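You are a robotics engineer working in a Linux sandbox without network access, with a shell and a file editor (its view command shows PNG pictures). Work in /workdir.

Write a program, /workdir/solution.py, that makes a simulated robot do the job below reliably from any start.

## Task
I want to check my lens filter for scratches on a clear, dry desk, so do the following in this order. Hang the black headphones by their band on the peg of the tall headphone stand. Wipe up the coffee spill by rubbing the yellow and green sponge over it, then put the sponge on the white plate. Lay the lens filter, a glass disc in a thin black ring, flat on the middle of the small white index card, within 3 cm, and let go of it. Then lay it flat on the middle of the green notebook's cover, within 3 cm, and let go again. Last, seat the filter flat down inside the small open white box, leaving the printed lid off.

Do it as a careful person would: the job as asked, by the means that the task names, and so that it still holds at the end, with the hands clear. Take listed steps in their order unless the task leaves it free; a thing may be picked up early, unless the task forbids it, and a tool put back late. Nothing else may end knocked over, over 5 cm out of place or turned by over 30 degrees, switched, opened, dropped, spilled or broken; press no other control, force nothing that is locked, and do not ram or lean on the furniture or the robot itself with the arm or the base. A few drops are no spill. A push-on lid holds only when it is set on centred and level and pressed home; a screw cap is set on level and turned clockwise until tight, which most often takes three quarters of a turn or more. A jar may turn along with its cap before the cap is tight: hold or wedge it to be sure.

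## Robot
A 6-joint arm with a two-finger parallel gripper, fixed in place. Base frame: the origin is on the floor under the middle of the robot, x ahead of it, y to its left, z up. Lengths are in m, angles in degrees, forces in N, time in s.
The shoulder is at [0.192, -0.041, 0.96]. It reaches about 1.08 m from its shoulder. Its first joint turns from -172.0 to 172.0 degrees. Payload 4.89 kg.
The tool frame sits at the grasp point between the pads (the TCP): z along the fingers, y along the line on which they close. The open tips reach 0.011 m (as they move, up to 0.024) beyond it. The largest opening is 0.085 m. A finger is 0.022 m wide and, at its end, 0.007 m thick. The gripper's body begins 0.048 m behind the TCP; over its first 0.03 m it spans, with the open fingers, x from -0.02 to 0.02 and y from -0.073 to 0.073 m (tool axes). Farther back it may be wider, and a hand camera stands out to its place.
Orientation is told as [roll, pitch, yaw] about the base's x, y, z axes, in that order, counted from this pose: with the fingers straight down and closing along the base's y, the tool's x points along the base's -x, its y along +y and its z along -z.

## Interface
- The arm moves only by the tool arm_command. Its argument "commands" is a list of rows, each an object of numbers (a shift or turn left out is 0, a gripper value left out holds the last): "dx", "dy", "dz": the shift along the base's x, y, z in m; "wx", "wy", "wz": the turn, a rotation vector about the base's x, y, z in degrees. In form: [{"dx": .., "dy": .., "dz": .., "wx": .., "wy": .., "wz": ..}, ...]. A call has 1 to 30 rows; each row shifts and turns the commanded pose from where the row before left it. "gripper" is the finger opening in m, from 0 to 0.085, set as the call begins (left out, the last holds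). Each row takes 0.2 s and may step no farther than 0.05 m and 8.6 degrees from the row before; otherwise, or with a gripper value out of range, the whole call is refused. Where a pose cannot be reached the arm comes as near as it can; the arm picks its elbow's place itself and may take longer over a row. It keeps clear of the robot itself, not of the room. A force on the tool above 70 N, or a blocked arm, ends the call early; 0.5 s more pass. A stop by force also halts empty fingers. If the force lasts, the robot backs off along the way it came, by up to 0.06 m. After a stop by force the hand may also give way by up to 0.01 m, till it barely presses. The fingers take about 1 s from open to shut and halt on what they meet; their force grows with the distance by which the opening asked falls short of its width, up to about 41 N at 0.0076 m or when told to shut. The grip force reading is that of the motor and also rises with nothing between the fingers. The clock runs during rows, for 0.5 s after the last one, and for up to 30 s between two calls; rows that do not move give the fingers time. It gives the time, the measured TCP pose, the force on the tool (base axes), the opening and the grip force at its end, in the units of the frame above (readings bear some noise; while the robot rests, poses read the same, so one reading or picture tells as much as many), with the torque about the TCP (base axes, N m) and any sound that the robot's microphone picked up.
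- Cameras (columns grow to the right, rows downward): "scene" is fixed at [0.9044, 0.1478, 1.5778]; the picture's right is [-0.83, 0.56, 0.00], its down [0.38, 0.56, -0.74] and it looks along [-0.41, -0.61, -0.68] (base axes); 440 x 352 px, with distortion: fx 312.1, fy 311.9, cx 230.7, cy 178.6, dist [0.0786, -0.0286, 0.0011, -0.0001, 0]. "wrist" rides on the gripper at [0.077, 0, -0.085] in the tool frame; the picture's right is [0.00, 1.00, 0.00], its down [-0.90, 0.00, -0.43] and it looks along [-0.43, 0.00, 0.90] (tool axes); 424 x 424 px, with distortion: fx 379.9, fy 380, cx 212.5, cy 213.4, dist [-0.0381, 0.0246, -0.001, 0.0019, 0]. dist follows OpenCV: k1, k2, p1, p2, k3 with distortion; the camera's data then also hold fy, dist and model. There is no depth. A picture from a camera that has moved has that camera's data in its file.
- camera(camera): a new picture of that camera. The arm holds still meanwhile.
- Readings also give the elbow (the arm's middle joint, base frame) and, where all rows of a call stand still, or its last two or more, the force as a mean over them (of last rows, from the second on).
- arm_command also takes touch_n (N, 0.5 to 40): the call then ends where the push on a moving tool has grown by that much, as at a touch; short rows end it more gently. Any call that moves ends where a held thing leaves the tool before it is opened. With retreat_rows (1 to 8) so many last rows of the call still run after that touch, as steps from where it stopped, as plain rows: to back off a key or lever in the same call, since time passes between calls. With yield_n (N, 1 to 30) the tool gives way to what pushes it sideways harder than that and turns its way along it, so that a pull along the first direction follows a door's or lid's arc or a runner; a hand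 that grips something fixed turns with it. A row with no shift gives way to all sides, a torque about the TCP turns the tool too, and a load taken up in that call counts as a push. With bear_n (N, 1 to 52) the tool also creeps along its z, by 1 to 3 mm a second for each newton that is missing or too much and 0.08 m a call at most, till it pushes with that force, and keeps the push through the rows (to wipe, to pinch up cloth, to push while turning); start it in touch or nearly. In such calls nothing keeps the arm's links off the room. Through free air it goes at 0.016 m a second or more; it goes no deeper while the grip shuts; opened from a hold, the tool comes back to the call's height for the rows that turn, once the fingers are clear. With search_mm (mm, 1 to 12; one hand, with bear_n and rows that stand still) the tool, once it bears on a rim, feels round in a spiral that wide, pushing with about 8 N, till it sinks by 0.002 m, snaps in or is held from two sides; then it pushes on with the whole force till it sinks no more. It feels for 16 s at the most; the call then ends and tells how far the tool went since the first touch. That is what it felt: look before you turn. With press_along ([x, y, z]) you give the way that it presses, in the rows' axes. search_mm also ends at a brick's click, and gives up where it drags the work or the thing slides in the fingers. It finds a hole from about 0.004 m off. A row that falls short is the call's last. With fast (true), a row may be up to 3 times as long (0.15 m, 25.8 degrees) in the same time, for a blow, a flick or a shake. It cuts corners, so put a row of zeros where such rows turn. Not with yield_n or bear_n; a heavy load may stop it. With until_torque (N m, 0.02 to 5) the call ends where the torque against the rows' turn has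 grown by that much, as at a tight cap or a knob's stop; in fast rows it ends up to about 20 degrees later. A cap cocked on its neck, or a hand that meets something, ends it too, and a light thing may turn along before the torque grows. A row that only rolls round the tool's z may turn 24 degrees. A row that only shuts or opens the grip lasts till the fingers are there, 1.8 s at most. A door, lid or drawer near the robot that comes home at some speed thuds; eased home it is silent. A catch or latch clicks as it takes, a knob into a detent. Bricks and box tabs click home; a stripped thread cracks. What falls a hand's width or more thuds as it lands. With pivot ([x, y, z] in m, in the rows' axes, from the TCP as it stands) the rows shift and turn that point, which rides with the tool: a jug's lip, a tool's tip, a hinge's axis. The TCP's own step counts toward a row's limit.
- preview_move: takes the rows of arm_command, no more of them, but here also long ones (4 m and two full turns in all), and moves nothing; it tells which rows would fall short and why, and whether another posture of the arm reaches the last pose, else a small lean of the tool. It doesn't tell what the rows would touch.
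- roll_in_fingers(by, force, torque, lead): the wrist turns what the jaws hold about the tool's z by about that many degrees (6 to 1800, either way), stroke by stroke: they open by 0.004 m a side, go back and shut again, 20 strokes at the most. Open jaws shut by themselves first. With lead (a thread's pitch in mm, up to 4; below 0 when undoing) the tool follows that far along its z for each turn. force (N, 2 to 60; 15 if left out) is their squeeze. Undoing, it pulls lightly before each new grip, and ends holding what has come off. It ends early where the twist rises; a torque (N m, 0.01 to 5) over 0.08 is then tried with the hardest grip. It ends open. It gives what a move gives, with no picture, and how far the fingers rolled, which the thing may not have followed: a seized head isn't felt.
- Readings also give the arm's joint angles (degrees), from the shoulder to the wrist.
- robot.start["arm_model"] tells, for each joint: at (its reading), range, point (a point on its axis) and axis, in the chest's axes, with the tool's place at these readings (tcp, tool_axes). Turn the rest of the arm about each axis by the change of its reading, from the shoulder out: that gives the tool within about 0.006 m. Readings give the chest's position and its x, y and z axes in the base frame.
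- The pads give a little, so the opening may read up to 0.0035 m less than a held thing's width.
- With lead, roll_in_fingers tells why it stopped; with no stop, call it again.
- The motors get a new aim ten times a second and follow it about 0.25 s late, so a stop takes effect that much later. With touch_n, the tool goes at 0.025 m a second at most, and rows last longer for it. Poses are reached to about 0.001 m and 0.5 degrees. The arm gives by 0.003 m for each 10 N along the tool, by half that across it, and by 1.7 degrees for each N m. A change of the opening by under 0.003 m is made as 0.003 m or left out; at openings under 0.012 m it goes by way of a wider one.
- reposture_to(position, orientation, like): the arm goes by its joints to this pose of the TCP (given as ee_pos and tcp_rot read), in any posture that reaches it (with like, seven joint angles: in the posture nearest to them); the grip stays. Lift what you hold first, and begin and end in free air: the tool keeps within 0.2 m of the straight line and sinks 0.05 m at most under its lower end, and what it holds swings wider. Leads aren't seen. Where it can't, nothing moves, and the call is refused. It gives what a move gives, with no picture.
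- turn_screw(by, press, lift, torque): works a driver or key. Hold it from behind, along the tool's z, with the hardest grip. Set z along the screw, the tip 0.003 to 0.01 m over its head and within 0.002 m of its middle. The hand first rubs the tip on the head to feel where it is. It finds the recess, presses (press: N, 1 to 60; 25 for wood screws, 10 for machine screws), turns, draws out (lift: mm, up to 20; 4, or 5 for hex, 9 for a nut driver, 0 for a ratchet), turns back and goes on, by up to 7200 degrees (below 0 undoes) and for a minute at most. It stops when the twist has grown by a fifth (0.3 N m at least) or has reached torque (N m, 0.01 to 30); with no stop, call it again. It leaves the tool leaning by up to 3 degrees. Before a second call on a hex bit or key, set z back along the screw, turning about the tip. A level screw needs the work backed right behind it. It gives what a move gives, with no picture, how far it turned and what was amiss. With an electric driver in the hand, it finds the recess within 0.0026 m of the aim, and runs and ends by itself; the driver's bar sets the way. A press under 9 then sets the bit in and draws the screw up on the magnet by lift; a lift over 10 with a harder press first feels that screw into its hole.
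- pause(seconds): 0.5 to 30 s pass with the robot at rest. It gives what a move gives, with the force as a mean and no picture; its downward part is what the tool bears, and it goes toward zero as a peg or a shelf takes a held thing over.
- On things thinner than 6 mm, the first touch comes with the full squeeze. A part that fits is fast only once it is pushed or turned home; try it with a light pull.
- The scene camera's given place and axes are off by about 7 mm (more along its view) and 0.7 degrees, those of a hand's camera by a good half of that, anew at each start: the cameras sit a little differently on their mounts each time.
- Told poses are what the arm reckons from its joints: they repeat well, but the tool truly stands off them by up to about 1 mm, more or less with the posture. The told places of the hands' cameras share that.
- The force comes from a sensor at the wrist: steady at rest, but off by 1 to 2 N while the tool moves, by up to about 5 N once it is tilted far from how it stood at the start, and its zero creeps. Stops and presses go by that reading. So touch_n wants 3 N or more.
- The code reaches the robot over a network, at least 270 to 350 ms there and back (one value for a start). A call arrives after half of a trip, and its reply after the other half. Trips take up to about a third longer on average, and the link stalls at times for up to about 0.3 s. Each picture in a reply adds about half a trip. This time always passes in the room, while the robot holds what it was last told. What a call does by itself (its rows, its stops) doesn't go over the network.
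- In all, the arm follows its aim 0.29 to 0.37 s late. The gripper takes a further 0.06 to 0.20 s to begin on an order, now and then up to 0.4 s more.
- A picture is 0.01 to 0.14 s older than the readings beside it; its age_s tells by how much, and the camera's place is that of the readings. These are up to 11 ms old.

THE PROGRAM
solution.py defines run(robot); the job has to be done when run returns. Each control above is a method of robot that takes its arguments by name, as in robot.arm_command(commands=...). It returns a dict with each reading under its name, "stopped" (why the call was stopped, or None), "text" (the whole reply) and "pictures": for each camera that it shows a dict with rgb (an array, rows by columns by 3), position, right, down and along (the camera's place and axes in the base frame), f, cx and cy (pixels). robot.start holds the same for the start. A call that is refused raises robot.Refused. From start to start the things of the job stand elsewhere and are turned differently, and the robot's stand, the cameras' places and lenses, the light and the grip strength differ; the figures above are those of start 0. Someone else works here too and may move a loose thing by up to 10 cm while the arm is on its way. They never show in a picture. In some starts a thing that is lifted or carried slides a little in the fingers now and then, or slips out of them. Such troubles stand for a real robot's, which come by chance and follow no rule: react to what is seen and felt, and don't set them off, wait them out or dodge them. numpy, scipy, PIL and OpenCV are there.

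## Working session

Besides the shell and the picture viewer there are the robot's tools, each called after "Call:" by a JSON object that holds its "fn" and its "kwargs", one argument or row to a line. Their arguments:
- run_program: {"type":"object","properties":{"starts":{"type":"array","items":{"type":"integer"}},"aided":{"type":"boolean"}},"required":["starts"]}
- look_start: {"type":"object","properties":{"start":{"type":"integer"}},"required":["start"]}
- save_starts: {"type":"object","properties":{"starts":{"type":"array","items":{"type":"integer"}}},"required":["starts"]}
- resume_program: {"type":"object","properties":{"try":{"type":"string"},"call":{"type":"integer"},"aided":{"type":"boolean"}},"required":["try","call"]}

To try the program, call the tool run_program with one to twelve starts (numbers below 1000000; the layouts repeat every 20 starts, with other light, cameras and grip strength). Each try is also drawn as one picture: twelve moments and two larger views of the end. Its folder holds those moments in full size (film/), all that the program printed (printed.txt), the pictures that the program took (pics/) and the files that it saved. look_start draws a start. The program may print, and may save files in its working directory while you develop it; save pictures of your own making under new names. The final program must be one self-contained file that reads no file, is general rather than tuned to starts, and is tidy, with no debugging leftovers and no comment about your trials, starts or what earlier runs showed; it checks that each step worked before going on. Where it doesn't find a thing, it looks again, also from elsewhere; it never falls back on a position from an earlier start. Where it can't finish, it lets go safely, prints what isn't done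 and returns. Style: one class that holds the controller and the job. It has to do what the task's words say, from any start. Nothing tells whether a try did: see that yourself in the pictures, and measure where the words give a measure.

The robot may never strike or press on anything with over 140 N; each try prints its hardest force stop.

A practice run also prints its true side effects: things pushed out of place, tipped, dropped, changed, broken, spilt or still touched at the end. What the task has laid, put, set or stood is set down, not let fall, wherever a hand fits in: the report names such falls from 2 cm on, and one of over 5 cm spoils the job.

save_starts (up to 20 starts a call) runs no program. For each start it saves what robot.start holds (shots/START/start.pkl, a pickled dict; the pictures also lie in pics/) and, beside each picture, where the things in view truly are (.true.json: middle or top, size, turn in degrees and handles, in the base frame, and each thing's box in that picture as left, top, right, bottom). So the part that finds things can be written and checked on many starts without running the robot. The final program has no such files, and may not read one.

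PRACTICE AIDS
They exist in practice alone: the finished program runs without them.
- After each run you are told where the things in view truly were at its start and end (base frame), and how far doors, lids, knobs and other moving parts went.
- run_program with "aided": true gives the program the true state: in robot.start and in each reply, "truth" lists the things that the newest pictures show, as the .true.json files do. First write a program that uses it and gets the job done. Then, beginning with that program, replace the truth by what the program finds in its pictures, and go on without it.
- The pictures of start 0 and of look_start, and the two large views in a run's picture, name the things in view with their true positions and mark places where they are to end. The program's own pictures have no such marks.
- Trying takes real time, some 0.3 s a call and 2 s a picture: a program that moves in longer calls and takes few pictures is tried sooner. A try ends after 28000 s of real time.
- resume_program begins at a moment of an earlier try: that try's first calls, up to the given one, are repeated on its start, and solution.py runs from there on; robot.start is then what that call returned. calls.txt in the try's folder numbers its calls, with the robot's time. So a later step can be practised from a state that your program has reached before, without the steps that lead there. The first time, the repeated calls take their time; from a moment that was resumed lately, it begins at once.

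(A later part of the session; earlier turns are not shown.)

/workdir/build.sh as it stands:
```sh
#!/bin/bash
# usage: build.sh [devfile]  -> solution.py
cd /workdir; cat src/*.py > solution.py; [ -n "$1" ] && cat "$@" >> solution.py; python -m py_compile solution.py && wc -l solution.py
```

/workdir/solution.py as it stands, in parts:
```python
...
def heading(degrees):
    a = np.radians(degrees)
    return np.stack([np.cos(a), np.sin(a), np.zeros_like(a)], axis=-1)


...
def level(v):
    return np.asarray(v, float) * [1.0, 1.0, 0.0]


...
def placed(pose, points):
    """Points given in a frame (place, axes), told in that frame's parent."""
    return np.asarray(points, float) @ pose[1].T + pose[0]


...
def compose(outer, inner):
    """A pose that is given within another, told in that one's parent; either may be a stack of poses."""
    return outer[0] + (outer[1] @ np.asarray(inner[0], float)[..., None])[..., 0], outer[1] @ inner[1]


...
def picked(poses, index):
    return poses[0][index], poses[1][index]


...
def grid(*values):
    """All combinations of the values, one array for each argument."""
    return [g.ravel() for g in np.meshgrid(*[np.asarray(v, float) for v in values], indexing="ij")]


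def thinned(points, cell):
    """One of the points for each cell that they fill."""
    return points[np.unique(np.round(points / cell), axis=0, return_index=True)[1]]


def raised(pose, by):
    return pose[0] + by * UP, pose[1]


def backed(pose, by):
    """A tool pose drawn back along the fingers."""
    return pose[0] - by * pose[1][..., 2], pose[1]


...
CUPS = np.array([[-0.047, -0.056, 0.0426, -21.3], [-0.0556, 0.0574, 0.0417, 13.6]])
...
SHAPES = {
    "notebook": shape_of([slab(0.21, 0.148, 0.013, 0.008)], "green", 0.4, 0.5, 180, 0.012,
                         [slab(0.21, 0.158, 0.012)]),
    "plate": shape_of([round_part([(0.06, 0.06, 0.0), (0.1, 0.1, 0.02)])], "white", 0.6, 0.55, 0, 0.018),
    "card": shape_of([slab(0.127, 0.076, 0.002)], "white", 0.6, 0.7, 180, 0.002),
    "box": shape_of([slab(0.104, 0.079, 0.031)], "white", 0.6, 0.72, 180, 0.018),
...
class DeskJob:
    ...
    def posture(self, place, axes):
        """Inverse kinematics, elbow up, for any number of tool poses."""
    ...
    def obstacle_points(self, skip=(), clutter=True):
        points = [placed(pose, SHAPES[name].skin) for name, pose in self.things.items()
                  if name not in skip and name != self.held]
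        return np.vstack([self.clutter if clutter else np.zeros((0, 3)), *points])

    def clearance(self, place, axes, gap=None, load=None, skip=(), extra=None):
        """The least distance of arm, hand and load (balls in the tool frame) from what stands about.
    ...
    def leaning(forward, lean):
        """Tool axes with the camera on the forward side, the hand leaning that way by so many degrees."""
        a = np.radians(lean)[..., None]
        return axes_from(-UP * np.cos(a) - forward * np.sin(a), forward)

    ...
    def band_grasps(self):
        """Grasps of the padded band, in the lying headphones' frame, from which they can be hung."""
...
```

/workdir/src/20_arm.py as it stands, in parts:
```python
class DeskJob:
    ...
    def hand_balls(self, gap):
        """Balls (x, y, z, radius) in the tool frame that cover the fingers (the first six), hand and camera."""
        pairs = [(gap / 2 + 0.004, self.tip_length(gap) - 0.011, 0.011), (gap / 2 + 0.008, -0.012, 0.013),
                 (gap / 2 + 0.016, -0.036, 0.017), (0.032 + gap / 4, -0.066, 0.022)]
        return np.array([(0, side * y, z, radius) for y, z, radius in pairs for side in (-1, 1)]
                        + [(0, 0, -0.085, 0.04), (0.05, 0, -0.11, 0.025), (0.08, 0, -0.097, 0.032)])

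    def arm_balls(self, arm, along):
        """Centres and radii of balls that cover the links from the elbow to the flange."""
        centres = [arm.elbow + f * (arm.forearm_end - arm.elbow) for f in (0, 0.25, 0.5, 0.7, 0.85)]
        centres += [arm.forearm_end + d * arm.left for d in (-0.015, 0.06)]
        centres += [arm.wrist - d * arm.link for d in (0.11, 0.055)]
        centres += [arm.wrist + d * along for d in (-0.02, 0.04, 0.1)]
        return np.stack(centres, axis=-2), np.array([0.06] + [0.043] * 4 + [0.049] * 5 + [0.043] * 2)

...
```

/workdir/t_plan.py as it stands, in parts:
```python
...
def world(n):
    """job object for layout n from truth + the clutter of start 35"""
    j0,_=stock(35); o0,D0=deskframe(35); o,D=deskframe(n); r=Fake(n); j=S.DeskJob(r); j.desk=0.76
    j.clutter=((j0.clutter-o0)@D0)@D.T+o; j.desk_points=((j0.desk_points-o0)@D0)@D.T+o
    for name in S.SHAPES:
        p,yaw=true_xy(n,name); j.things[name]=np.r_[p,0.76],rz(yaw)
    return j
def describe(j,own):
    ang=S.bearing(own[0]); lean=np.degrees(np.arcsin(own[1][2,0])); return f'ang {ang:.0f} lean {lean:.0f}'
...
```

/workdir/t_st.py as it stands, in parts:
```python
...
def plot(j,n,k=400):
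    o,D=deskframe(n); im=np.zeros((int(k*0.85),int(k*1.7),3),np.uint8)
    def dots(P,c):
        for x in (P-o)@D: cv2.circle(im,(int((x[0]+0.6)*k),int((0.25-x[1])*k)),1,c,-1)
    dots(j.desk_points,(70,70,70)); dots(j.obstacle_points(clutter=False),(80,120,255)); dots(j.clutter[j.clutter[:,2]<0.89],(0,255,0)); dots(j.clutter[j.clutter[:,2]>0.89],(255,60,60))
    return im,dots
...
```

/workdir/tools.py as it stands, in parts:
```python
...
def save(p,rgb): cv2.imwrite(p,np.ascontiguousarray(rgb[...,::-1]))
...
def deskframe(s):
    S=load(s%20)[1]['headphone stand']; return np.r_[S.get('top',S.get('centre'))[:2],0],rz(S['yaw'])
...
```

```bash
cd /workdir; cat src/30_cam.py src/35_calib.py src/40_find.py
```

```text
    # ------------------------------------------------------------------ pictures

    def view_of(self, picture):
        """A picture with its camera's geometry; a wrist picture also knows where the hand hides it."""
        view = Record(
            rgb=np.asarray(picture["rgb"]), told_place=np.array(picture["position"], float),
            told_axes=Rotation.from_matrix([picture[k] for k in ("right", "down", "along")]).as_matrix(),
            matrix=np.array([[picture["f"], 0, picture["cx"]],
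                             [0, picture.get("fy", picture["f"]), picture["cy"]], [0, 0, 1.0]]),
            dist=np.array(picture.get("dist", np.zeros(5)), float), tool=self.pose, gap=self.gap,
            load=[], maps={})
        view.place, view.axes = view.told_place, view.told_axes
        return view

    def correct(self, view, error):
        """Sets a wrist view's camera pose, given the error of the camera's mount."""
        view.place = view.told_place + error[:3] @ view.told_axes
        view.axes = Rotation.from_rotvec(error[3:]).as_matrix() @ view.told_axes
        return view

    def photograph(self):
        picture = self.robot.camera(camera="wrist")["pictures"]["wrist"]
        view = self.correct(self.view_of(picture), self.mount_error)
        if self.held:
            view.load = [placed(self.hold, part) for part in SHAPES[self.held].body]
        return view

    @staticmethod
    def project(view, points):
        c = (np.asarray(points, float) - view.place) @ view.axes.T
        depth = np.maximum(c[..., 2], 1e-3)
        x, y = c[..., 0] / depth, c[..., 1] / depth
        k1, k2, p1, p2, k3 = view.dist
        r2 = np.minimum(x * x + y * y, 1.0)
        gain = 1 + r2 * (k1 + r2 * (k2 + r2 * k3))
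        near = r2 < 1.0
        u = x * gain + near * (2 * p1 * x * y + p2 * (r2 + 2 * x * x))
        v = y * gain + near * (p1 * (r2 + 2 * y * y) + 2 * p2 * x * y)
        m = view.matrix
        return np.clip(np.stack([m[0, 0] * u + m[0, 2], m[1, 1] * v + m[1, 2]], axis=-1), -5e3, 5e3)

    @staticmethod
    def rays(view, pixels):
        flat = cv2.undistortPoints(np.asarray(pixels, float).reshape(-1, 1, 2), view.matrix, view.dist)[:, 0]
        return unit(np.c_[flat, np.ones(len(flat))] @ view.axes)

    def on_plane(self, view, pixels, height):
        rays = self.rays(view, pixels)
        return view.place + rays * ((height - view.place[2]) / np.minimum(rays[:, 2], -1e-3))[:, None]

    def camera_poses(self, places, target, roll, above_centre=0.0):
        """Tool poses that put the wrist camera at the places, with the target so far above its centre."""
        sight = unit(target - places)
        outward = unit(level(target - self.shoulder))
        down = axes_from(sight, outward + 0.7 * UP)
        a = np.radians(roll)[..., None]
        down = axes_from(sight, down[..., 0] * np.cos(a) + down[..., 1] * np.sin(a))[..., 0]
        b = np.radians(above_centre)
        along, down = sight * np.cos(b) + down * np.sin(b), down * np.cos(b) - sight * np.sin(b)
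        axes = np.stack([np.cross(down, along), down, along], axis=-1) @ CAMERA_AXES
        axes = axes_from(axes[..., 2], axes[..., 0])
        return places - axes @ CAMERA_PLACE, axes

    def look_from(self, places, costs, target, rolls=(0, -40, 40), above_centre=3.0):
        """A picture of the target from the cheapest of the camera places that the arm can take, or None."""
        which, roll = grid(range(len(places)), rolls)
        which = which.astype(int)
        places, axes = self.camera_poses(places[which], target, roll, above_centre)
        room = self.clearance(places, axes, load=self.load_balls())
        last_joint = self.posture(places, axes).joints[:, 5] - self.posture(*self.pose).joints[5]
        costs = costs[which] + np.abs(last_joint) / 900 + 10 * np.maximum(0.04 - room, 0)
        for i in [i for i in np.argsort(costs) if room[i] > 0.02][:6]:
            if self.travel((places[i], axes[i])):
                return self.photograph()
        return None

    def look_at(self, target, distance, unlike=(), slant=0.0, above_centre=3.0):
        """A picture from about that far and that slant, from a side that other views did not take."""
        slants, sides, scales = grid([0.1, 12, 24, 36, 48, 60], np.arange(0, 360, 30), [1.0, 1.25, 1.6])
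        away = heading(sides) * np.sin(np.radians(slants))[:, None] + UP * np.cos(np.radians(slants))[:, None]
        places = target + away * distance * scales[:, None]
        costs = np.abs(slants - slant) / 100 + (scales - 1) + 0.3 * np.linalg.norm(places - self.place, axis=1)
        for view in unlike:
            costs += 2 * np.maximum(0.5 - np.linalg.norm(away - unit(view.place - target), axis=1), 0)
        return self.look_from(places, costs, target, np.arange(-150, 181, 30), above_centre)

    def look_out(self, side, target, rolls=(0, -30, 30)):
        """A picture taken high up and close to the robot, as near as may be to a bearing."""
        offsets, radii = grid(np.arange(-40, 41, 4), [0.38, 0.42, 0.46])
        places = level(self.shoulder) + heading(side + offsets) * radii[:, None] + UP * (self.desk + 0.5)
        return self.look_from(places, np.abs(offsets) / 30 + radii, target, rolls)

    def survey(self, shift=0.0):
        """Pictures of the work area that the scene camera watches."""
        scene = self.view_of(self.robot.start["pictures"]["scene"])
        ahead = bearing(self.on_plane(scene, [scene.matrix[:2, 2]], self.desk)[0] - self.shoulder) + shift
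        stations = [(44, 60, 0.58, 0), (34, 38, 0.54, 0), (26, 22, 0.88, -150), (14, 16, 0.52, -60), (4, 8, 0.88, 0),
                    (0, -6, 0.52, 0), (-10, -28, 0.52, 40), (-16, -26, 0.88, 0), (-26, -44, 0.6, 0)]
        if bearing(turn(-ahead * UP) @ (self.place - self.shoulder)) < 0:
            stations.reverse()
        views = [self.look_out(ahead + side, level(self.shoulder) + heading(ahead + aim) * far + UP * self.desk,
                               (roll, roll - 20, roll + 20)) for side, aim, far, roll in stations]
        return [view for view in views if view]

    def unhidden(self, view):
        """Where a wrist picture shows neither the fingers nor what they hold."""
        if "unhidden" not in view.maps:
            tip = self.tip_length(view.gap)
            parts = [np.stack(grid([-0.012, 0.012], side * (view.gap / 2 + np.array([-0.001, out])), along), axis=-1)
                     for side in (-1, 1) for out, along in ((0.009, [-0.03, tip + 0.001]), (0.03, [-0.06, -0.016]))]
            hidden = self.silhouette(view, [placed(view.tool, part) for part in parts + view.load])
            margin = 9 if self.mount_error.any() else 27
            view.maps["unhidden"] = cv2.dilate(hidden, np.ones((margin, margin), np.uint8)) == 0
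        return view.maps["unhidden"]

    def silhouette(self, view, parts):
        mask = np.zeros(view.rgb.shape[:2], np.uint8)
        for part in parts:
            cv2.fillConvexPoly(mask, cv2.convexHull(np.int32(np.round(self.project(view, part)))), 1)
        return mask

    @staticmethod
    def crossing(place_a, rays_a, place_b, rays_b):
        """Where pairs of rays pass each other, and the angle by which they miss."""
        base, normal = place_b - place_a, np.cross(rays_a, rays_b)
        square = np.maximum(dot(normal, normal), 1e-9)
        depth_a = dot(np.cross(base, rays_b), normal) / square
        depth_b = dot(np.cross(base, rays_a), normal) / square
        points = (place_a + rays_a * depth_a[..., None] + place_b + rays_b * depth_b[..., None]) / 2
        miss = dot(base, normal) / np.sqrt(square) / np.maximum(np.hypot(depth_a, depth_b), 0.1)
        return points, np.where(np.minimum(depth_a, depth_b) > 0.12, miss, 1.0)

    def shared_features(self, views):
        """For pairs of views, the rays (in camera axes) to the features that both show."""
        sift, found, pairs = cv2.SIFT_create(2500, contrastThreshold=0.012), [], []
        for view in views:
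            grey = cv2.cvtColor(view.rgb, cv2.COLOR_RGB2GRAY)
            points, looks = sift.detectAndCompute(grey, np.uint8(self.unhidden(view)))
            if len(points) > 10:
                pixels = np.array([p.pt for p in points]) - 0.25
                found.append((view, self.rays(view, pixels), np.sqrt(looks / looks.sum(axis=1, keepdims=True))))
        for (a, rays_a, looks_a), (b, rays_b, looks_b) in itertools.combinations(found, 2):
            if np.linalg.norm(a.place - b.place) < 0.08:
                continue
            across = unit(np.cross(b.place - a.place, rays_a))
            likeness = np.where(np.abs(across @ rays_b.T) < 0.035, looks_a @ looks_b.T, 0)
            best, mine = likeness.argmax(axis=1), np.arange(len(rays_a))
            second, first = np.sqrt(np.maximum(1 - np.partition(likeness, -2, axis=1)[:, -2:], 0)).T
            good = (first < 0.78 * second) & (first < 0.36) & (likeness.argmax(axis=0)[best] == mine)
            good &= np.abs(self.crossing(a.place, rays_a, b.place, rays_b[best])[1]) < 0.03
            if good.sum() >= 6:
                pairs.append((a, rays_a[good] @ a.axes.T, b, rays_b[best[good]] @ b.axes.T))
        return pairs

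    def calibrate(self, views):
        """Finds the wrist camera's true mount, the desk's height and the places of features."""
        pairs = self.shared_features(views)
        if not pairs:
            raise RuntimeError("the pictures of the desk have nothing in common")

        def cloud(error):
            for view in views:
                self.correct(view, error)
            crossed = [self.crossing(a.place, rays_a @ a.axes, b.place, rays_b @ b.axes)
                       for a, rays_a, b, rays_b in pairs]
            return np.vstack([c[0] for c in crossed]), np.concatenate([c[1] for c in crossed])

        def residuals(x, on_desk):
            points, miss = cloud(x[:6])
            return np.r_[miss / 0.001, (points[on_desk, 2] - x[6]) / 0.002, x[:6] / ([0.004] * 3 + [0.008] * 3)]

        x, on_desk = np.r_[self.mount_error, self.desk], slice(0, 0)
        for softness in (4.0, 1.0, 1.0):
            x = least_squares(residuals, x, loss="cauchy", f_scale=softness, x_scale=0.005, args=(on_desk,)).x
            points, miss = cloud(x[:6])
            heights = points[(np.abs(miss) < 0.003) & (np.abs(points[:, 2] - self.desk) < 0.25), 2]
            if len(heights) < 20:
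                raise RuntimeError("no desk top was seen")
            heights.sort()
            x[6] = heights[np.argmax(np.searchsorted(heights, heights + 0.006) - np.arange(len(heights)))] + 0.003
            on_desk = (np.abs(points[:, 2] - x[6]) < 0.005) & (np.abs(miss) < 0.003)
        self.mount_error, self.desk = x[:6], float(np.median(points[on_desk, 2]))
        for view in views:
            view.maps.clear()
        self.features = points[np.abs(miss) < 0.002]

    def map_clutter(self):
        """Keeps as obstacles the features over the desk that belong to no known thing.

        Tall clutter is taken to go on upward, since pictures seldom show all of it.
        """
        points = thinned(self.features, 0.004)
        points = points[cKDTree(self.obstacle_points(clutter=False)).query(points)[0] > 0.02]
        low = points[(points[:, 2] > self.desk + 0.012) & (points[:, 2] < self.desk + 0.13)]
        low = low[cKDTree(low).query_ball_point(low, 0.03, return_length=True) >= 4]
        tall = level(points[points[:, 2] >= self.desk + 0.13])
        tall = thinned(tall[cKDTree(tall).query_ball_point(tall, 0.02, return_length=True) >= 5], 0.012)
        self.clutter = np.vstack([low] + [tall + UP * (self.desk + h) for h in np.arange(0.135, 0.55, 0.02)])
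        flat = thinned(self.features[np.abs(self.features[:, 2] - self.desk) < 0.004], 0.004)
        self.desk_points = flat[cKDTree(flat).query_ball_point(flat, 0.03, return_length=True) >= 4]

    # ------------------------------------------------------------------ finding things

    @staticmethod
    def shaded(view, shade):
        if shade not in view.maps:
            logs = np.log(cv2.GaussianBlur(np.float32(view.rgb), (0, 0), 0.7) + 12)
            view.maps[shade] = logs @ np.float32(SHADES[shade])
        return view.maps[shade]

    def sample(self, view, shade, pixels):
        """A shade's values at an array of pixels, and whether the picture shows them."""
        pixels = np.float32(pixels)
        shown = cv2.remap(np.uint8(self.unhidden(view)), pixels, None, cv2.INTER_NEAREST) > 0
        return cv2.remap(self.shaded(view, shade), pixels, None, cv2.INTER_LINEAR, borderMode=cv2.BORDER_REPLICATE), shown

    @staticmethod
    def lattice(centre, radius, cell):
        """A square of level places about a centre, in rows along x."""
        steps = np.arange(-round(radius / cell), round(radius / cell) + 1) * cell
        x, y = np.meshgrid(steps, steps)
        return np.stack([x, y, 0 * x], axis=-1) + centre

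    def desk_map(self, views, shade, places):
        """The mean of a shade over the views at a lattice of places, and where any view shows it."""
        total, weight = np.zeros((2, *places.shape[:2]), np.float32)
        for view in views:
            values, shown = self.sample(view, shade, self.project(view, places))
            sight = places - view.place
            sharpness = shown * np.abs(sight[..., 2]) ** 2 / dot(sight, sight) ** 3
            total += sharpness * values
            weight += sharpness
        return total / np.maximum(weight, 1e-6), weight > 0

    def likely_poses(self, shape, views, centre, radius, count, cell=0.004):
        """The poses within a radius at which the shape's footprint stands out most from the desk."""
        size = np.linalg.norm(shape.skin[:, :2], axis=1).max() + 0.025
        places = self.lattice(centre + UP * shape.height, radius + size, cell)
        values, shown = self.desk_map(views, shape.shade, places)
        layers, half = np.float32(np.dstack([values * shown, shown])), int(size / cell)
        yaws, scores = np.arange(0.0, max(shape.turns, 1), 12.0), []
        for yaw in yaws:
            inside = np.zeros((2 * half + 1,) * 2, np.uint8)
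            for part in [part for part in shape.parts if part[:, 2].max() < 0.1]:
                corners = (part @ turn(UP * yaw).T)[:, :2] / cell + half
                cv2.fillConvexPoly(inside, cv2.convexHull(np.int32(np.round(corners))), 1)
            around = (cv2.distanceTransform(1 - inside, cv2.DIST_L2, 3) < 0.02 / cell) & (inside == 0)
            sums = [cv2.filter2D(layers, -1, np.float32(k / k.sum()), borderType=cv2.BORDER_CONSTANT)
                    for k in (inside, around)]
            inner, outer = [s[..., 0] / np.maximum(s[..., 1], 0.01) for s in sums]
            scores.append((inner - outer) * np.clip(2.5 * np.minimum(sums[0][..., 1], sums[1][..., 1]) - 1, 0, 1))
        scores = np.array(scores) * (np.linalg.norm(level(places - centre), axis=-1) <= radius)
        poses = []
        for _ in range(count):
            k, row, column = np.unravel_index(scores.argmax(), scores.shape)
            if scores[k, row, column] < 0.2 * shape.contrast:
                break
            poses.append((places[row, column] - UP * shape.height, turn(UP * yaws[k])))
            alike = np.abs((yaws - yaws[k] + 180) % 360 - 180) < (45 if shape.turns == 360 else 181)
            scores[alike[:, None, None] & (np.linalg.norm(places - places[row, column], axis=-1) < 0.04)] = 0
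        return poses

    def outline(self, view, parts):
        """Points on the outline of convex parts in a view, with their outward normals in the picture."""
        parts = [part for part in parts if ((part - view.place) @ view.axes[2]).min() > 0.015]
        points, normals = [np.zeros((0, 3))], [np.zeros((0, 2))]
        for part in parts:
            pixels = self.project(view, part)
            ring = cv2.convexHull(np.float32(pixels), returnPoints=False)[:, 0]
            ring = np.r_[ring, ring[0]]
            edges = np.diff(pixels[ring], axis=0)
            lengths = np.r_[0, np.cumsum(np.linalg.norm(edges, axis=1))]
            marks = np.arange(1.0, lengths[-1], max(3.0, lengths[-1] / 150))
            points.append(np.stack([np.interp(marks, lengths, c) for c in part[ring].T], axis=-1))
            normals.append(unit(edges[np.searchsorted(lengths, marks) - 1][:, ::-1] * [1, -1]))
        points, normals = np.vstack(points), np.vstack(normals)
        if len(parts) > 1 and len(points):
            beside = np.float32(self.project(view, points) + 2.5 * normals)[None]
            free = cv2.remap(self.silhouette(view, parts), beside, None, cv2.INTER_NEAREST)[0] == 0
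            points, normals = points[free], normals[free]
        return points, normals

    def edge_offsets(self, view, shape, points, normals, reach):
        """For outline points: how many pixels out the picture's edge lies, its strength, and if it shows."""
        scale = view.matrix[0, 0] / np.linalg.norm(points - view.place, axis=1)
        step = np.maximum(reach * scale / 6, 0.75)
        marks = np.arange(-8, 9)
        pixels = self.project(view, points)[:, None] + (step[:, None] * marks)[..., None] * normals[:, None]
        values, shown = self.sample(view, shape.shade, pixels)
        drop = (values[:, :-4] + values[:, 1:-3] - values[:, 3:-1] - values[:, 4:]) / 2
        best = np.clip((np.minimum(drop, 2 * shape.contrast + 0.2 * drop) * np.exp(-(marks[2:-2] / 6) ** 2)).argmax(axis=1), 1, 11)
        before, peak, after = [drop[np.arange(len(drop)), best + i] for i in (-1, 0, 1)]
        between = np.clip((after - before) / np.maximum(2 * (2 * peak - before - after), 1e-3), -1, 1)
        return (best - 6 + between) * step, np.clip(peak / shape.contrast, 0, 1), shown[:, 4:-4].all(axis=1), scale

    def fit(self, shape, views, pose, freedom=ON_DESK, reaches=(0.012, 0.008, 0.005, 0.003, 0.003), stiffness=0.0):
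        """Moves a shape till its outline lies on the pictures' edges.

        The rows of freedom are the small shifts and turns, in the shape's own frame, that it may make;
        stiffness holds it to the pose that it begins with.
        Gives the pose, the share of the outline that the pictures bear out, and how much of it they show.
        """
        def moved(x):
            motion = x @ freedom
            return compose(pose, (motion[:3], turn(motion[3:])))

        support, seen, gone = 0.0, 0.0, np.zeros(len(freedom))
        for reach in reaches:
            slopes, offsets, weights, borne, seen = [], [], [], [], 0.0
            for view in views:
                points, normals = self.outline(view, [placed(pose, part) for part in shape.parts])
                if not len(points):
                    continue
                offset, strength, shown, scale = self.edge_offsets(view, shape, points, normals, reach)
                seen = max(seen, shown.mean())
                own, pixels = within(pose, points[shown]), self.project(view, points[shown])
                slopes.append(np.stack([dot(self.project(view, placed(moved(x), own)) - pixels, normals[shown])
                                        for x in np.eye(len(freedom))], axis=-1))
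                offsets.append(offset[shown])
                closeness = 1 / (1 + (offset / np.maximum(0.4 * reach * scale, 1.0)) ** 2)
                weights.append((strength ** 2 * closeness)[shown])
                borne.append((strength * (np.abs(offset) < np.maximum(0.0025 * scale, 1.6)))[shown])
            if sum(map(len, offsets)) < 15:
                return Record(pose=pose, support=0.0, seen=0.0)
            slopes, offsets, weights = np.vstack(slopes), np.concatenate(offsets), np.concatenate(weights)
            support = np.concatenate(borne).mean()
            weighted = slopes.T * weights
            change = np.linalg.solve(weighted @ slopes + (0.3 + stiffness) * np.eye(len(freedom)),
                                     weighted @ offsets - stiffness * gone)
            pose, gone = moved(change), gone + change
        return Record(pose=pose, support=support, seen=seen)

    def views_showing(self, views, point):
        return [view for view in views if self.sample(view, "black", self.project(view, point)[None, None])[1][0, 0]]

    def surface_height(self, name, place):
        """The height of what a thing would lie on at a place."""
        heights = [height for other, (x, y, height) in SURFACES.items()
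                   if name in ("filter", "sponge") and other in self.things
                   and np.all(np.abs(within(self.things[other], place)[:2]) < (x, y))]
        return self.desk + max(heights, default=0.0)

    @staticmethod
    def merit(name, fit):
        """Over 1 where the pictures bear a fit out."""
        return fit.support * min(fit.seen / 0.5, 1.0) / SHAPES[name].least

    def search(self, name, views, centre, radius, count=5):
        """The best fit of a thing that lies within a radius of a place, or None."""
        shape, fits = SHAPES[name], []
        for place, axes in self.likely_poses(shape, views, level(centre) + UP * self.desk, radius, count):
            place = level(place) + UP * self.surface_height(name, place)
            showing = self.views_showing(views, place)
            if name == "stand":
                facing = [turn(UP * (bearing(place - self.shoulder) + a)) for a in range(-80, 81, 20)]
                place = self.fit(Record(**{**vars(shape), "parts": shape.parts[:1]}), showing, (place, axes)).pose[0]
                axes = max((self.fit(shape, showing, (place, a), reaches=(0.01, 0.004)) for a in facing),
                           key=lambda fit: fit.support).pose[1]
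            fits.append(self.fit(shape, showing, (place, axes)))
            if self.merit(name, fits[-1]) > 1 and fits[-1].support > 0.92:
                break
        best = max(fits, key=lambda fit: self.merit(name, fit), default=None)
        return best if best and self.merit(name, best) > 1 else None

    def notice(self, name, views, radius=0.14):
        """Brings a thing's pose up to date. Gives how far it has moved, or None if the views don't show it."""
        shape, before = SHAPES[name], self.things[name]
        fit = self.fit(shape, views, before)
        if self.merit(name, fit) < 1.15:
            fits = [fit, self.search(name, views, before[0], radius)]
            fit = max(filter(None, fits), key=lambda f: self.merit(name, f))
        if self.merit(name, fit) <= 1:
            return None
        self.things[name] = fit.pose
        swing = np.linalg.norm(turn_of(fit.pose[1] @ before[1].T)) % max(shape.turns, 1)
        return np.linalg.norm(fit.pose[0] - before[0]) + 0.001 * min(swing, max(shape.turns, 1) - swing)

    def search_desk(self, names, views):
        """Looks for things anywhere within the arm's reach; gives the names of those not found."""
        fits = {name: self.search(name, views, self.shoulder, 1.1, 4 if name == "stand" else 14) for name in names}
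        self.things.update({name: fit.pose for name, fit in fits.items() if fit})
        return [name for name in names if not fits[name]]

    def find(self, name, distance=0.3):
        """Looks for a thing where it was last, then from farther off, and at last all over the desk."""
        views = []
        for far in (distance, 0.42, 0.5):
            views += filter(None, [self.look_at(self.things[name][0], far, views,
                                                above_centre=16.0 if self.held else 5.0)])
            if views and self.notice(name, views[-2:], 0.14 if far == distance else 0.3) is not None:
                return
        if self.search_desk([name], self.survey()):
            raise RuntimeError(f"the {name} can no longer be seen")

    def take_stock(self):
        """Finds the desk, the things of the job and what stands in the way."""
        views, missing = [], list(SHAPES)
        for shift in (0.0, 13.0, -13.0):
            views += self.survey(shift)
            self.calibrate(views)
            missing = self.search_desk(missing, views)
            if not missing:
                break
        else:
            raise RuntimeError("not found: " + ", ".join(missing))
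        ends = [self.things[name][0] + 0.2 * UP for name in ("stand", "headphones")]
        targets = [ends[0] + f * (ends[1] - ends[0]) for f in (0.15, 0.85)]
        sides = [bearing(targets[0] - self.shoulder) + offset for offset in (4, -28)]
        for side, target in [(0, 0), (0, 1), (1, 1), (1, 0)]:
            views += filter(None, [self.look_out(sides[side], targets[target])])
        self.calibrate(views)
        stand = self.search("stand", views[-4:], self.things["stand"][0], 0.14, 2)
        if stand:
            self.things["stand"] = stand.pose
        self.map_clutter()
        return views
```

```bash
cd /workdir; cat src/50_hand.py src/60_head.py t_plan.py t_st.py tools.py fake.py
```

```text
    # ------------------------------------------------------------------ picking up and setting down

    @staticmethod
    def leaning(forward, lean):
        """Tool axes with the camera on the forward side, the hand leaning that way by so many degrees."""
        a = np.radians(lean)[..., None]
        return axes_from(-UP * np.cos(a) - forward * np.sin(a), forward)

    def line_up(self, name, plan):
        """Hovers over a grasp of the thing, planning anew till a look finds it where it was."""
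        for _ in range(6):
            grasp = plan()
            if grasp is None:
                return None
            hover = backed(compose(self.things[name], grasp.own), grasp.hover)
            moved = self.notice(name, [self.photograph()]) if self.travel(hover, gripper=OPEN) else None
            if moved is None:
                self.find(name)
            elif moved < 0.01:
                return grasp
        raise RuntimeError(f"the hand could not be lined up with the {name}")

    def close_on(self, name, squeeze, widths):
        """Shuts the fingers; tells whether they hold something of the expected width."""
        self.grip(squeeze)
        if widths[0] < self.gap < widths[1]:
            self.held, self.hold = name, compose(inverse(self.pose), self.things[name])
            self.held_gap, self.picked_at = self.gap, self.pose
        return self.held == name

    def let_go(self, opening):
        if self.held:
            self.things[self.held] = compose(self.pose, self.hold)
        self.held = None
        self.grip(opening)

    def withdraw(self, distance):
        return self.shift(-distance * self.axes[:, 2], 0.015)

    def check_hold(self):
        """Measures how the held thing sits between the fingers; tells whether it is still there."""
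        view = self.photograph()
        view.load = []
        centre, axes = inverse(self.hold)
        freedom = np.array([[*axes[:, 0] * 0.001, 0, 0, 0], [*axes[:, 2] * 0.001, 0, 0, 0], [*axes[:, 1] * 0.0003, 0, 0, 0]]
                           + [[*np.cross(centre, np.radians(w)), *w] for w in (axes * [0.2, 1.0, 0.4]).T])
        fit = self.fit(SHAPES[self.held], [view], compose(self.pose, self.hold), freedom, stiffness=3.0)
        if fit.support > 0.3:
            self.hold = compose(inverse(self.pose), fit.pose)
        return fit

    # ------------------------------------------------------------------ headphones

    def hang_poses(self, grasps, tilt, swing):
        """The tool's poses with the headphones on the peg, just over it and in front of it."""
        upright = np.array([[0.0, 0.0, -1.0], [0.0, 1.0, 0.0], [1.0, 0.0, 0.0]])
        crown = np.array([-0.004, 0.0, PEG_HEIGHT + PEG_RADIUS]), turn(UP * swing) @ turn([0, tilt, 0]) @ upright
        on = compose(compose(compose(self.things["stand"], crown), inverse(CROWN)), grasps)
        over = raised(on, 0.028)
        return Record(on=on, over=over, front=(over[0] - 0.11 * self.things["stand"][1][:, 0], over[1]))

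    def best_hangs(self, grasps):
        """For each grasp the cost of its best way of hanging, with that way's tilt and swing."""
        ways, costs = np.transpose(grid([0, 6, 12, 18], [0, -10, 10])), []
        for tilt, swing in ways:
            poses = self.hang_poses(grasps, tilt, swing)
            room = np.min([self.clearance(*pose, gap=BAND_OPENING, skip=["headphones"])
                           for pose in (poses.on, poses.over, poses.front, backed(poses.on, 0.1))], axis=0)
            costs.append(np.where(room > 0.004, (tilt ** 2 + swing ** 2) / 300 + 60 * np.maximum(0.015 - room, 0), np.inf))
        return np.min(costs, axis=0), ways[np.argmin(costs, axis=0)]

    def band_grasps(self):
        """Grasps of the padded band, in the lying headphones' frame, from which they can be hung."""
        angle, lean = grid([-46, -38, 40, 48, 56], np.arange(-24, 41, 8))
        middle, along = band_point(angle)
        axes = self.leaning(unit(level(along)) * -np.sign(angle)[:, None], lean)
        places = middle - axes[..., 2] * np.maximum(0.006, 0.036 - middle[:, 2])[:, None]
        costs, ways = self.best_hangs((places, axes))
        costs += (lean / 40) ** 2
        usable = np.isfinite(costs)
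        return Record(own=(places[usable], axes[usable]), costs=costs[usable], ways=ways[usable])

    def band_costs(self, grasps, lying):
        """What each grasp costs when the headphones lie in that pose."""
        poses = compose(lying, grasps.own)
        room = np.min([self.clearance(*pose, gap=gap, skip=["headphones"], extra=placed(lying, CUP_SKIN))
                       for pose, gap in ((poses, BAND_OPENING), (backed(poses, 0.1), OPEN),
                                         (raised(poses, 0.06), 0.015))], axis=0)
        joints = self.posture(*poses).joints
        hanging = self.posture(*self.hang_poses(grasps.own, 6, 0).on).joints
        return np.where(room > 0.008, grasps.costs + 50 * np.maximum(0.03 - room, 0) + np.maximum(30 - joints[:, 2], 0) / 30
                        + (np.abs(hanging[:, 5] - joints[:, 5]) / 200) ** 2, np.inf)

    def plan_band_grasp(self):
        grasps, lying = self.band_grasps(), self.things["headphones"]
        costs = self.band_costs(grasps, lying)
        for i in [i for i in np.argsort(costs) if np.isfinite(costs[i])][:8]:
            own = picked(grasps.own, i)
            if self.route(raised(compose(lying, own), 0.06), self.hang_poses(own, *grasps.ways[i]).front,
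                          self.load_balls("headphones", inverse(own)), ["headphones"]):
                return Record(own=own, hover=0.1, cost=costs[i])
        return None

    def plan_turning(self):
        """A grasp of an ear cup, and a free place close by where the band lies well for the hand."""
        lying, bands = self.things["headphones"], self.band_grasps()
        cup, side, lean = grid([0, 1], [-1, 1], np.arange(-30, 31, 10))
        cups = CUPS[cup.astype(int)]
        axes = self.leaning(heading(cups[:, 3]) * side[:, None], lean)
        own = cups[:, :3] - 0.018 * axes[..., 2], axes

        def room_for_hand(pose):
            poses = compose(pose, own)
            return np.min([self.clearance(*p, gap=0.075, skip=["headphones"])
                           for p in (poses, raised(poses, 0.035), backed(poses, 0.09))], axis=0)

        room_here = room_for_hand(lying)
        others = cKDTree(level(self.obstacle_points(["headphones"])))
        desk = ConvexHull(self.desk_points[:, :2]).equations
        footprint, plans = thinned(level(SHAPES["headphones"].skin), 0.015), []
        for x, y, angle in zip(*grid(np.arange(-0.15, 0.16, 0.03), np.arange(-0.15, 0.16, 0.03), np.arange(-150, 151, 30))):
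            goal = lying[0] + [x, y, 0], turn(UP * angle) @ lying[1]
            spots = level(placed(goal, footprint))
            free = others.query(spots)[0].min()
            if free < 0.008 or (spots[:, :2] @ desk[:, :2].T + desk[:, 2]).max() > -0.03:
                continue
            room = np.minimum(room_here, room_for_hand(goal))
            if room.max() > 0.015:
                cost = (self.band_costs(bands, goal).min(initial=np.inf) + 50 * max(0.03 - free, 0) + 4 * np.hypot(x, y)
                        + abs(angle) / 200 + (lean / 30) ** 2 + 50 * np.maximum(0.04 - room, 0))
                plans += [(cost[i], i, goal) for i in np.flatnonzero((room > 0.015) & np.isfinite(cost))]
        for _, i, goal in sorted(plans, key=lambda plan: plan[0])[:200]:
            grasp = picked(own, i)
            ends = [raised(compose(pose, grasp), 0.035) for pose in (lying, goal)]
            last_joint = self.posture(*zip_poses(ends)).joints[:, 5]
            load = self.load_balls("headphones", inverse(grasp))
            if (abs(last_joint[1] - last_joint[0]) < 185
                    and self.clearance(*self.through(ends, 0.015, 5.0), 0.045, load, ["headphones"]).min() > 0.004):
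                return Record(own=grasp, hover=0.11, goal=goal)
        return None
from t_st import *
np.set_printoptions(linewidth=200,suppress=True,precision=3)
def world(n):
    """job object for layout n from truth + the clutter of start 35"""
    j0,_=stock(35); o0,D0=deskframe(35); o,D=deskframe(n); r=Fake(n); j=S.DeskJob(r); j.desk=0.76
    j.clutter=((j0.clutter-o0)@D0)@D.T+o; j.desk_points=((j0.desk_points-o0)@D0)@D.T+o
    for name in S.SHAPES:
        p,yaw=true_xy(n,name); j.things[name]=np.r_[p,0.76],rz(yaw)
    return j
def describe(j,own):
    ang=S.bearing(own[0]); lean=np.degrees(np.arcsin(own[1][2,0])); return f'ang {ang:.0f} lean {lean:.0f}'
if __name__=='__main__':
  ims=[]
  for n in map(int,sys.argv[1:]):
    j=world(n); t=time.time(); g=j.plan_band_grasp(); H=j.things['headphones']; out=f'{n} r={np.linalg.norm(S.level(H[0]-j.shoulder)):.2f} '
    im,dots=plot(j,n,250)
    if g is None:
        u=j.plan_turning()
        if u is None: print(out,'NO PLAN'); continue
        o,D=deskframe(n); out+=f'TURN cup {describe(j,u.own)} by {S.turn_of(u.goal[1]@H[1].T)[2]:.0f} {((u.goal[0]-H[0])@D)[:2]} q {j.posture(*S.compose(H,u.own)).joints.round()[[2,5]]} {j.posture(*S.compose(u.goal,u.own)).joints.round()[[2,5]]}; '
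        j.things['headphones']=H=u.goal; g=j.plan_band_grasp(); dots(S.placed(H,S.SHAPES['headphones'].skin[::3]),(255,255,0))
    if g:
        c,w=j.best_hangs(S.zip_poses([g.own])); out+=f'{describe(j,g.own)} cost {g.cost:.1f} way {w[0]} q {j.posture(*S.compose(H,g.own)).joints.round()[[2,5]]} hang {j.posture(*j.hang_poses(g.own,*w[0]).on).joints.round()[[3,4,5]]}'
    print(out,round(time.time()-t,1),flush=True); ims.append(im)
  save(f'tmp/p{sys.argv[1]}.png',mosaic(ims,4,1,sys.argv[1:]))
from cache import *
def stock(n):
    d=survey(n); r=Fake(n); r.start=d['start']; j=S.DeskJob(r)
    j.things,j.clutter,j.desk,j.mount_error,j.desk_points,j.features=d['things'],d['clutter'],d['desk'],d['err'],d['desk_points'],d['features']
    r.p,r.R=d['pose']; j.read(r.reply())
    return j,d['views']
def plot(j,n,k=400):
    o,D=deskframe(n); im=np.zeros((int(k*0.85),int(k*1.7),3),np.uint8)
    def dots(P,c):
        for x in (P-o)@D: cv2.circle(im,(int((x[0]+0.6)*k),int((0.25-x[1])*k)),1,c,-1)
    dots(j.desk_points,(70,70,70)); dots(j.obstacle_points(clutter=False),(80,120,255)); dots(j.clutter[j.clutter[:,2]<0.89],(0,255,0)); dots(j.clutter[j.clutter[:,2]>0.89],(255,60,60))
    return im,dots
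if __name__=='__main__':
    ims=[]; N=list(map(int,sys.argv[1:]))
    for n in N:
        j,views=stock(n); out=f'{n} {j.desk:.4f}'
        for name,pose in j.things.items():
            p,yaw=true_xy(n,name); sh=S.SHAPES[name]; T=360 if name=='stand' else sh.turns
            out+=f' |{name[:4]} {np.linalg.norm(pose[0][:2]-p)*1000:4.1f} {(S.bearing(pose[1][:,0])-yaw+T/2)%max(T,1)-T/2:3.0f}'
        print(out); ims.append(plot(j,n,330)[0])
    a=mosaic(ims,3,1,N); b=mosaic([v.rgb for v in views],6,a.shape[1]/6/424)
    save('tmp/a.png',np.vstack([a[:,:b.shape[1]],b[:,:a.shape[1]]]))
import pickle, json, numpy as np, cv2
def load(s):
    st=pickle.load(open(f'/workdir/shots/{s}/start.pkl','rb'))
    tr=json.load(open(f'/workdir/shots/{s}/pics/000_scene.true.json'))['things']
    return st,{t['name']:t for t in tr}
def save(p,rgb): cv2.imwrite(p,np.ascontiguousarray(rgb[...,::-1]))
def mosaic(ims,n,scale=1.0,labels=None):
    out=[]
    for i,im in enumerate(ims):
        im=cv2.resize(im,None,fx=scale,fy=scale,interpolation=cv2.INTER_CUBIC if scale>1 else cv2.INTER_AREA)
        im=np.ascontiguousarray(im)
        if labels is not None: cv2.putText(im,str(labels[i]),(4,18),0,0.6,(255,255,0),2)
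        out.append(im)
    H=max(i.shape[0] for i in out);W=max(i.shape[1] for i in out)
    m=np.zeros((H*((len(out)+n-1)//n),W*n,3),np.uint8)
    for i,im in enumerate(out):
        m[H*(i//n):H*(i//n)+im.shape[0],W*(i%n):W*(i%n)+im.shape[1]]=im
    return m
from scipy.spatial.transform import Rotation as Rot
def rz(a): return Rot.from_euler('z',a,degrees=True).as_matrix()
def Kd(p): return np.array([[p['f'],0,p['cx']],[0,p.get('fy',p['f']),p['cy']],[0,0,1.]]),np.array(p['dist'],float)
def camR(p): return np.array([p['right'],p['down'],p['along']],float)
def rays(p,uv):
    K,d=Kd(p); n=cv2.undistortPoints(np.array(uv,float).reshape(-1,1,2),K,d).reshape(-1,2)
    r=np.c_[n,np.ones(len(n))]@camR(p); return r/np.linalg.norm(r,axis=1)[:,None]
def proj(p,X):
    X=np.asarray(X,float); c=(X-np.array(p['position']))@camR(p).T; K,d=Kd(p)
    z=np.maximum(c[...,2],1e-3); x=np.clip(c[...,0]/z,-1.3,1.3); y=np.clip(c[...,1]/z,-1.3,1.3); r2=x*x+y*y
    k=1+d[0]*r2+d[1]*r2*r2+d[4]*r2**3
    return np.stack([K[0,0]*(x*k+2*d[2]*x*y+d[3]*(r2+2*x*x))+K[0,2],K[1,1]*(y*k+d[2]*(r2+2*y*y)+2*d[3]*x*y)+K[1,2]],-1)
def tri(obs):
    A=np.zeros((3,3));b=np.zeros(3)
    for o,r in obs:
        M=np.eye(3)-np.outer(r,r);A+=M;b+=M@o
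    X=np.linalg.solve(A,b); return X,[float(np.round(np.linalg.norm(np.cross(X-o,r)),4)) for o,r in obs]
def deskframe(s):
    S=load(s%20)[1]['headphone stand']; return np.r_[S.get('top',S.get('centre'))[:2],0],rz(S['yaw'])
def todesk(p,s):
    o,D=deskframe(s); q=dict(p); q['position']=D.T@(np.array(p['position'])-o)
    for k in('right','down','along'): q[k]=D.T@np.array(p[k])
    return q
def ortho(p,x0,x1,y0,y1,z,res):
    xs=np.arange(x0,x1,res);ys=np.arange(y1,y0,-res);X,Y=np.meshgrid(xs,ys)
    uv=proj(p,np.stack([X,Y,np.full_like(X,z)],-1)).astype(np.float32)
    return cv2.remap(p['rgb'],uv[...,0],uv[...,1],cv2.INTER_CUBIC)
import glob
def survey(n):
    f=sorted(glob.glob(f'/workdir/runs/*_start{n}/survey.pkl'))[-1]
    return pickle.load(open(f,'rb'))
def rundir(n): return sorted(glob.glob(f'/workdir/runs/*_start{n}'),key=lambda d:int(d.split('/')[-1].split('_')[0]))[-1] if isinstance(n,int) else n
def shots(n):
    out=[]; f=open(rundir(n)+'/views.pkl','rb')
    while True:
        try: out.append(pickle.load(f))
        except EOFError: return out
import numpy as np
from tools import *
R0=np.diag([-1.,1,-1])
class Fake:
    """kinematic stand-in for the robot, for checking paths offline"""
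    class Refused(Exception): pass
    def __init__(s,n):
        s.start=load(n%20)[0]; s.p=np.array(s.start['ee_pos']); s.R=Rot.from_euler('xyz',s.start['tcp_rot'],degrees=True).as_matrix()@R0; s.gap=0.085; s.t=0; s.trace=[]
    def reply(s): return dict(stopped=None,time=s.t,ee_pos=list(s.p),tcp_rot=list(Rot.from_matrix(s.R@R0.T).as_euler('xyz',degrees=True)),finger_gap=s.gap,contact_force=[0,0,0],gripper_force=0,pictures=s.start['pictures'],text='')
    def arm_command(s,commands,gripper=None,**k):
        assert len(commands)<=30
        if gripper is not None: s.gap=gripper
        for c in commands:
            d=np.array([c.get(k,0) for k in('dx','dy','dz')]);w=np.array([c.get(k,0) for k in('wx','wy','wz')])
            assert np.linalg.norm(d)<=0.05 and np.linalg.norm(w)<=8.6,(d,w)
            s.p=s.p+d; s.R=Rot.from_rotvec(w,degrees=True).as_matrix()@s.R; s.t+=0.2; s.trace.append((s.p,s.R))
        s.t+=1; return s.reply()
    def camera(s,camera): return s.reply()
def room():
    x=np.linspace(0.217,1.03,60); y=np.polyval(np.polyfit([0.217,0.606,1.03],[-0.044,0.068,0.06],2),x)
    mon=np.array([[a,b,z] for a,b in zip(x,y) for z in np.linspace(0.9,1.265,25)])
    mic=np.array([0.717,-0.54,1.157])+np.linspace(0,1,10)[:,None]*[0.15,0.1,0.03]
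    stand=np.vstack([np.c_[np.zeros(20),np.full(20,0.044),np.linspace(0.76,1.03,20)],np.c_[np.zeros(10),np.linspace(-0.04,0.05,10),np.full(10,1.025)]])
    return dict(mon=(mon,0.0),mic=(mic,0.035),stand=(stand,0.015))
def margins(j,trace,n):
    o,D=deskframe(n); P=np.array([t[0] for t in trace]);R=np.array([t[1] for t in trace]); out={}; keep=j.clutter
    for k,(pts,r) in room().items():
        j.obstacle_points=lambda skip=(),pts=pts:pts@D.T+o; d=j.desk; j.desk=0; out[k]=round(float(j.clearance(P,R).min()-r),3); j.desk=d
    del j.obstacle_points
    return out
```

View /workdir/start0/pics/000_scene.png

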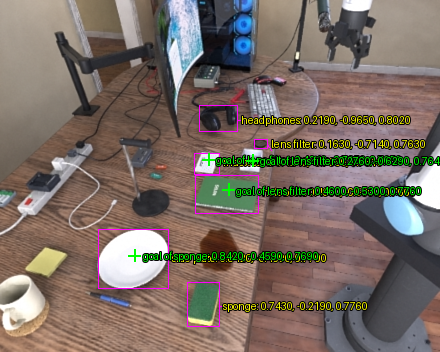

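```bash
cd /workdir; cat > t_dbg.py <<'EOF'
from t_plan import *
n=int(sys.argv[1]); j=world(n); self=j
from solution import *
lying, bands = self.things["headphones"], self.band_grasps()
print('bands',len(bands.costs), [describe(j,picked(bands.own,i)) for i in range(len(bands.costs))])
cup, side, lean = grid([0, 1], [-1, 1], np.arange(-30, 31, 10))
cups = CUPS[cup.astype(int)]
axes = self.leaning(heading(cups[:, 3]) * side[:, None], lean)
own = cups[:, :3] - 0.018 * axes[..., 2], axes
poses=compose(lying,own)
for p in (poses, raised(poses, 0.035), backed(poses, 0.09)):
    print(self.clearance(*p, gap=0.075, skip=["headphones"]).reshape(4,7))
print(self.posture(*poses).joints.round())
desk = ConvexHull(self.desk_points[:, :2]).equations
footprint = thinned(level(SHAPES["headphones"].skin), 0.015)
spots = level(placed(lying, footprint)); others = cKDTree(level(self.obstacle_points(["headphones"])))
print(others.query(spots)[0].min(), (spots[:, :2] @ desk[:, :2].T + desk[:, 2]).max())
im,dots=plot(j,n,600); save('tmp/a.png',im)
EOF
./build.sh; python t_dbg.py 0
```

```text
957 solution.py
bands 25 ['ang -49 lean 24', 'ang -48 lean 16', 'ang -47 lean 8', 'ang -46 lean 0', 'ang -45 lean -8', 'ang -44 lean -16', 'ang -41 lean 24', 'ang -40 lean 16', 'ang -39 lean 8', 'ang -38 lean 0', 'ang -37 lean -8', 'ang 45 lean 24', 'ang 43 lean 16', 'ang 42 lean 8', 'ang 40 lean 0', 'ang 52 lean 24', 'ang 51 lean 16', 'ang 49 lean 8', 'ang 48 lean 0', 'ang 47 lean -8', 'ang 58 lean 16', 'ang 57 lean 8', 'ang 56 lean 0', 'ang 55 lean -8', 'ang 54 lean -16']
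[[-1.    -1.    -1.    -1.     0.01   0.005  0.   ]
 [ 0.     0.005  0.01  -1.    -1.    -1.    -1.   ]
 [-1.    -1.    -1.    -1.    -1.    -0.004 -0.004]
 [-1.    -1.    -1.    -1.    -1.    -1.    -1.   ]]
[[-1.    -1.    -1.    -1.     0.027  0.025  0.023]
 [ 0.023  0.025  0.027 -1.    -1.    -1.    -1.   ]
 [-1.    -1.    -1.    -1.    -1.     0.018  0.016]
 [-1.    -1.    -1.    -1.    -1.    -1.    -1.   ]]
[[-1.    -1.    -1.    -1.     0.071  0.066  0.062]
 [ 0.062  0.066  0.071 -1.    -1.    -1.    -1.   ]
 [-1.    -1.    -1.    -1.     0.07   0.069  0.069]
 [-1.    -1.    -1.    -1.    -1.    -1.    -1.   ]]
[[ -95.   83.    0.   55.   79.   21.]
 [ -94.   83.    0.   64.   82.   23.]
 [ -93.   82.    0.   73.   86.   25.]
 [ -92.   83.    0.   83.   90.   27.]
 [ -90.   72.   25.  106.   95.   28.]
 [ -89.   66.   42.  125.  100.   28.]
 [ -88.   63.   52.  142.  105.   27.]
 [ -88.   63.   52.  142.  105. -153.]
 [ -89.   66.   42.  125.  100. -152.]
 [ -90.   72.   25.  106.   95. -152.]
 [ -92.   83.    0.   83.   90. -153.]
 [ -93.   82.    0.   73.   86. -155.]
 [ -94.   83.    0.   64.   82. -157.]
 [ -95.   83.    0.   55.   79. -159.]
 [ -85.   83.    0.   53.   91.   -1.]
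 [ -85.   83.    0.   63.   90.   -1.]
 [ -85.   83.    0.   73.   90.   -1.]
 [ -85.   83.    0.   83.   90.   -1.]
 [ -85.   80.   10.   99.   90.   -1.]
 [ -85.   68.   38.  126.   89.   -1.]
 [ -85.   64.   51.  145.   89.   -1.]
 [ -85.   64.   51.  145.   89.  179.]
 [ -85.   68.   38.  126.   89.  179.]
 [ -85.   80.   10.   99.   90.  179.]
 [ -85.   83.    0.   83.   90.  179.]
 [ -85.   83.    0.   73.   90.  179.]
 [ -85.   83.    0.   63.   90.  179.]
 [ -85.   83.    0.   53.   91.  179.]]
0.03273395735362001 -0.15089290017716772
```

```bash
cd /workdir; cat >> t_dbg.py <<'EOF'
o,D=deskframe(n)
for i in (4,5,6,19,20):
    place,axes=picked(poses,i); arm=self.posture(place[None],axes[None]); c,r=self.arm_balls(arm,axes[None][...,2]); b=self.hand_balls(0.075)
    C=np.vstack([c[0],placed((place,axes),b[:,:3])]); R=np.r_[r,b[:,3]]
    P=self.obstacle_points(['headphones']); d,k=cKDTree(P).query(C); m=np.argmin(d-R); print(i,m,len(r),(d-R)[m],(P[k[m]]-o)@D,(C[m]-o)@D, (C[:len(r),2]-r-0.78).min())
EOF
python t_dbg.py 0 | tail -5
```

```text
4 13 12 0.009577270192286175 [ 0.549 -0.131  0.815] [ 0.567 -0.14   0.817] 0.13716924048195311
5 15 12 0.004940465654205977 [ 0.543 -0.136  0.823] [ 0.559 -0.138  0.831] 0.12995081932574537
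6 15 12 0.00031462332509450686 [ 0.543 -0.136  0.823] [ 0.554 -0.14   0.829] 0.1181640646055101
19 14 12 -0.0036011857825371113 [ 0.54  -0.137  0.825] [ 0.534 -0.131  0.83 ] 0.12905081932574525
20 14 12 -0.003924872913181408 [ 0.54  -0.137  0.825] [ 0.531 -0.135  0.828] 0.1172640646055102
```

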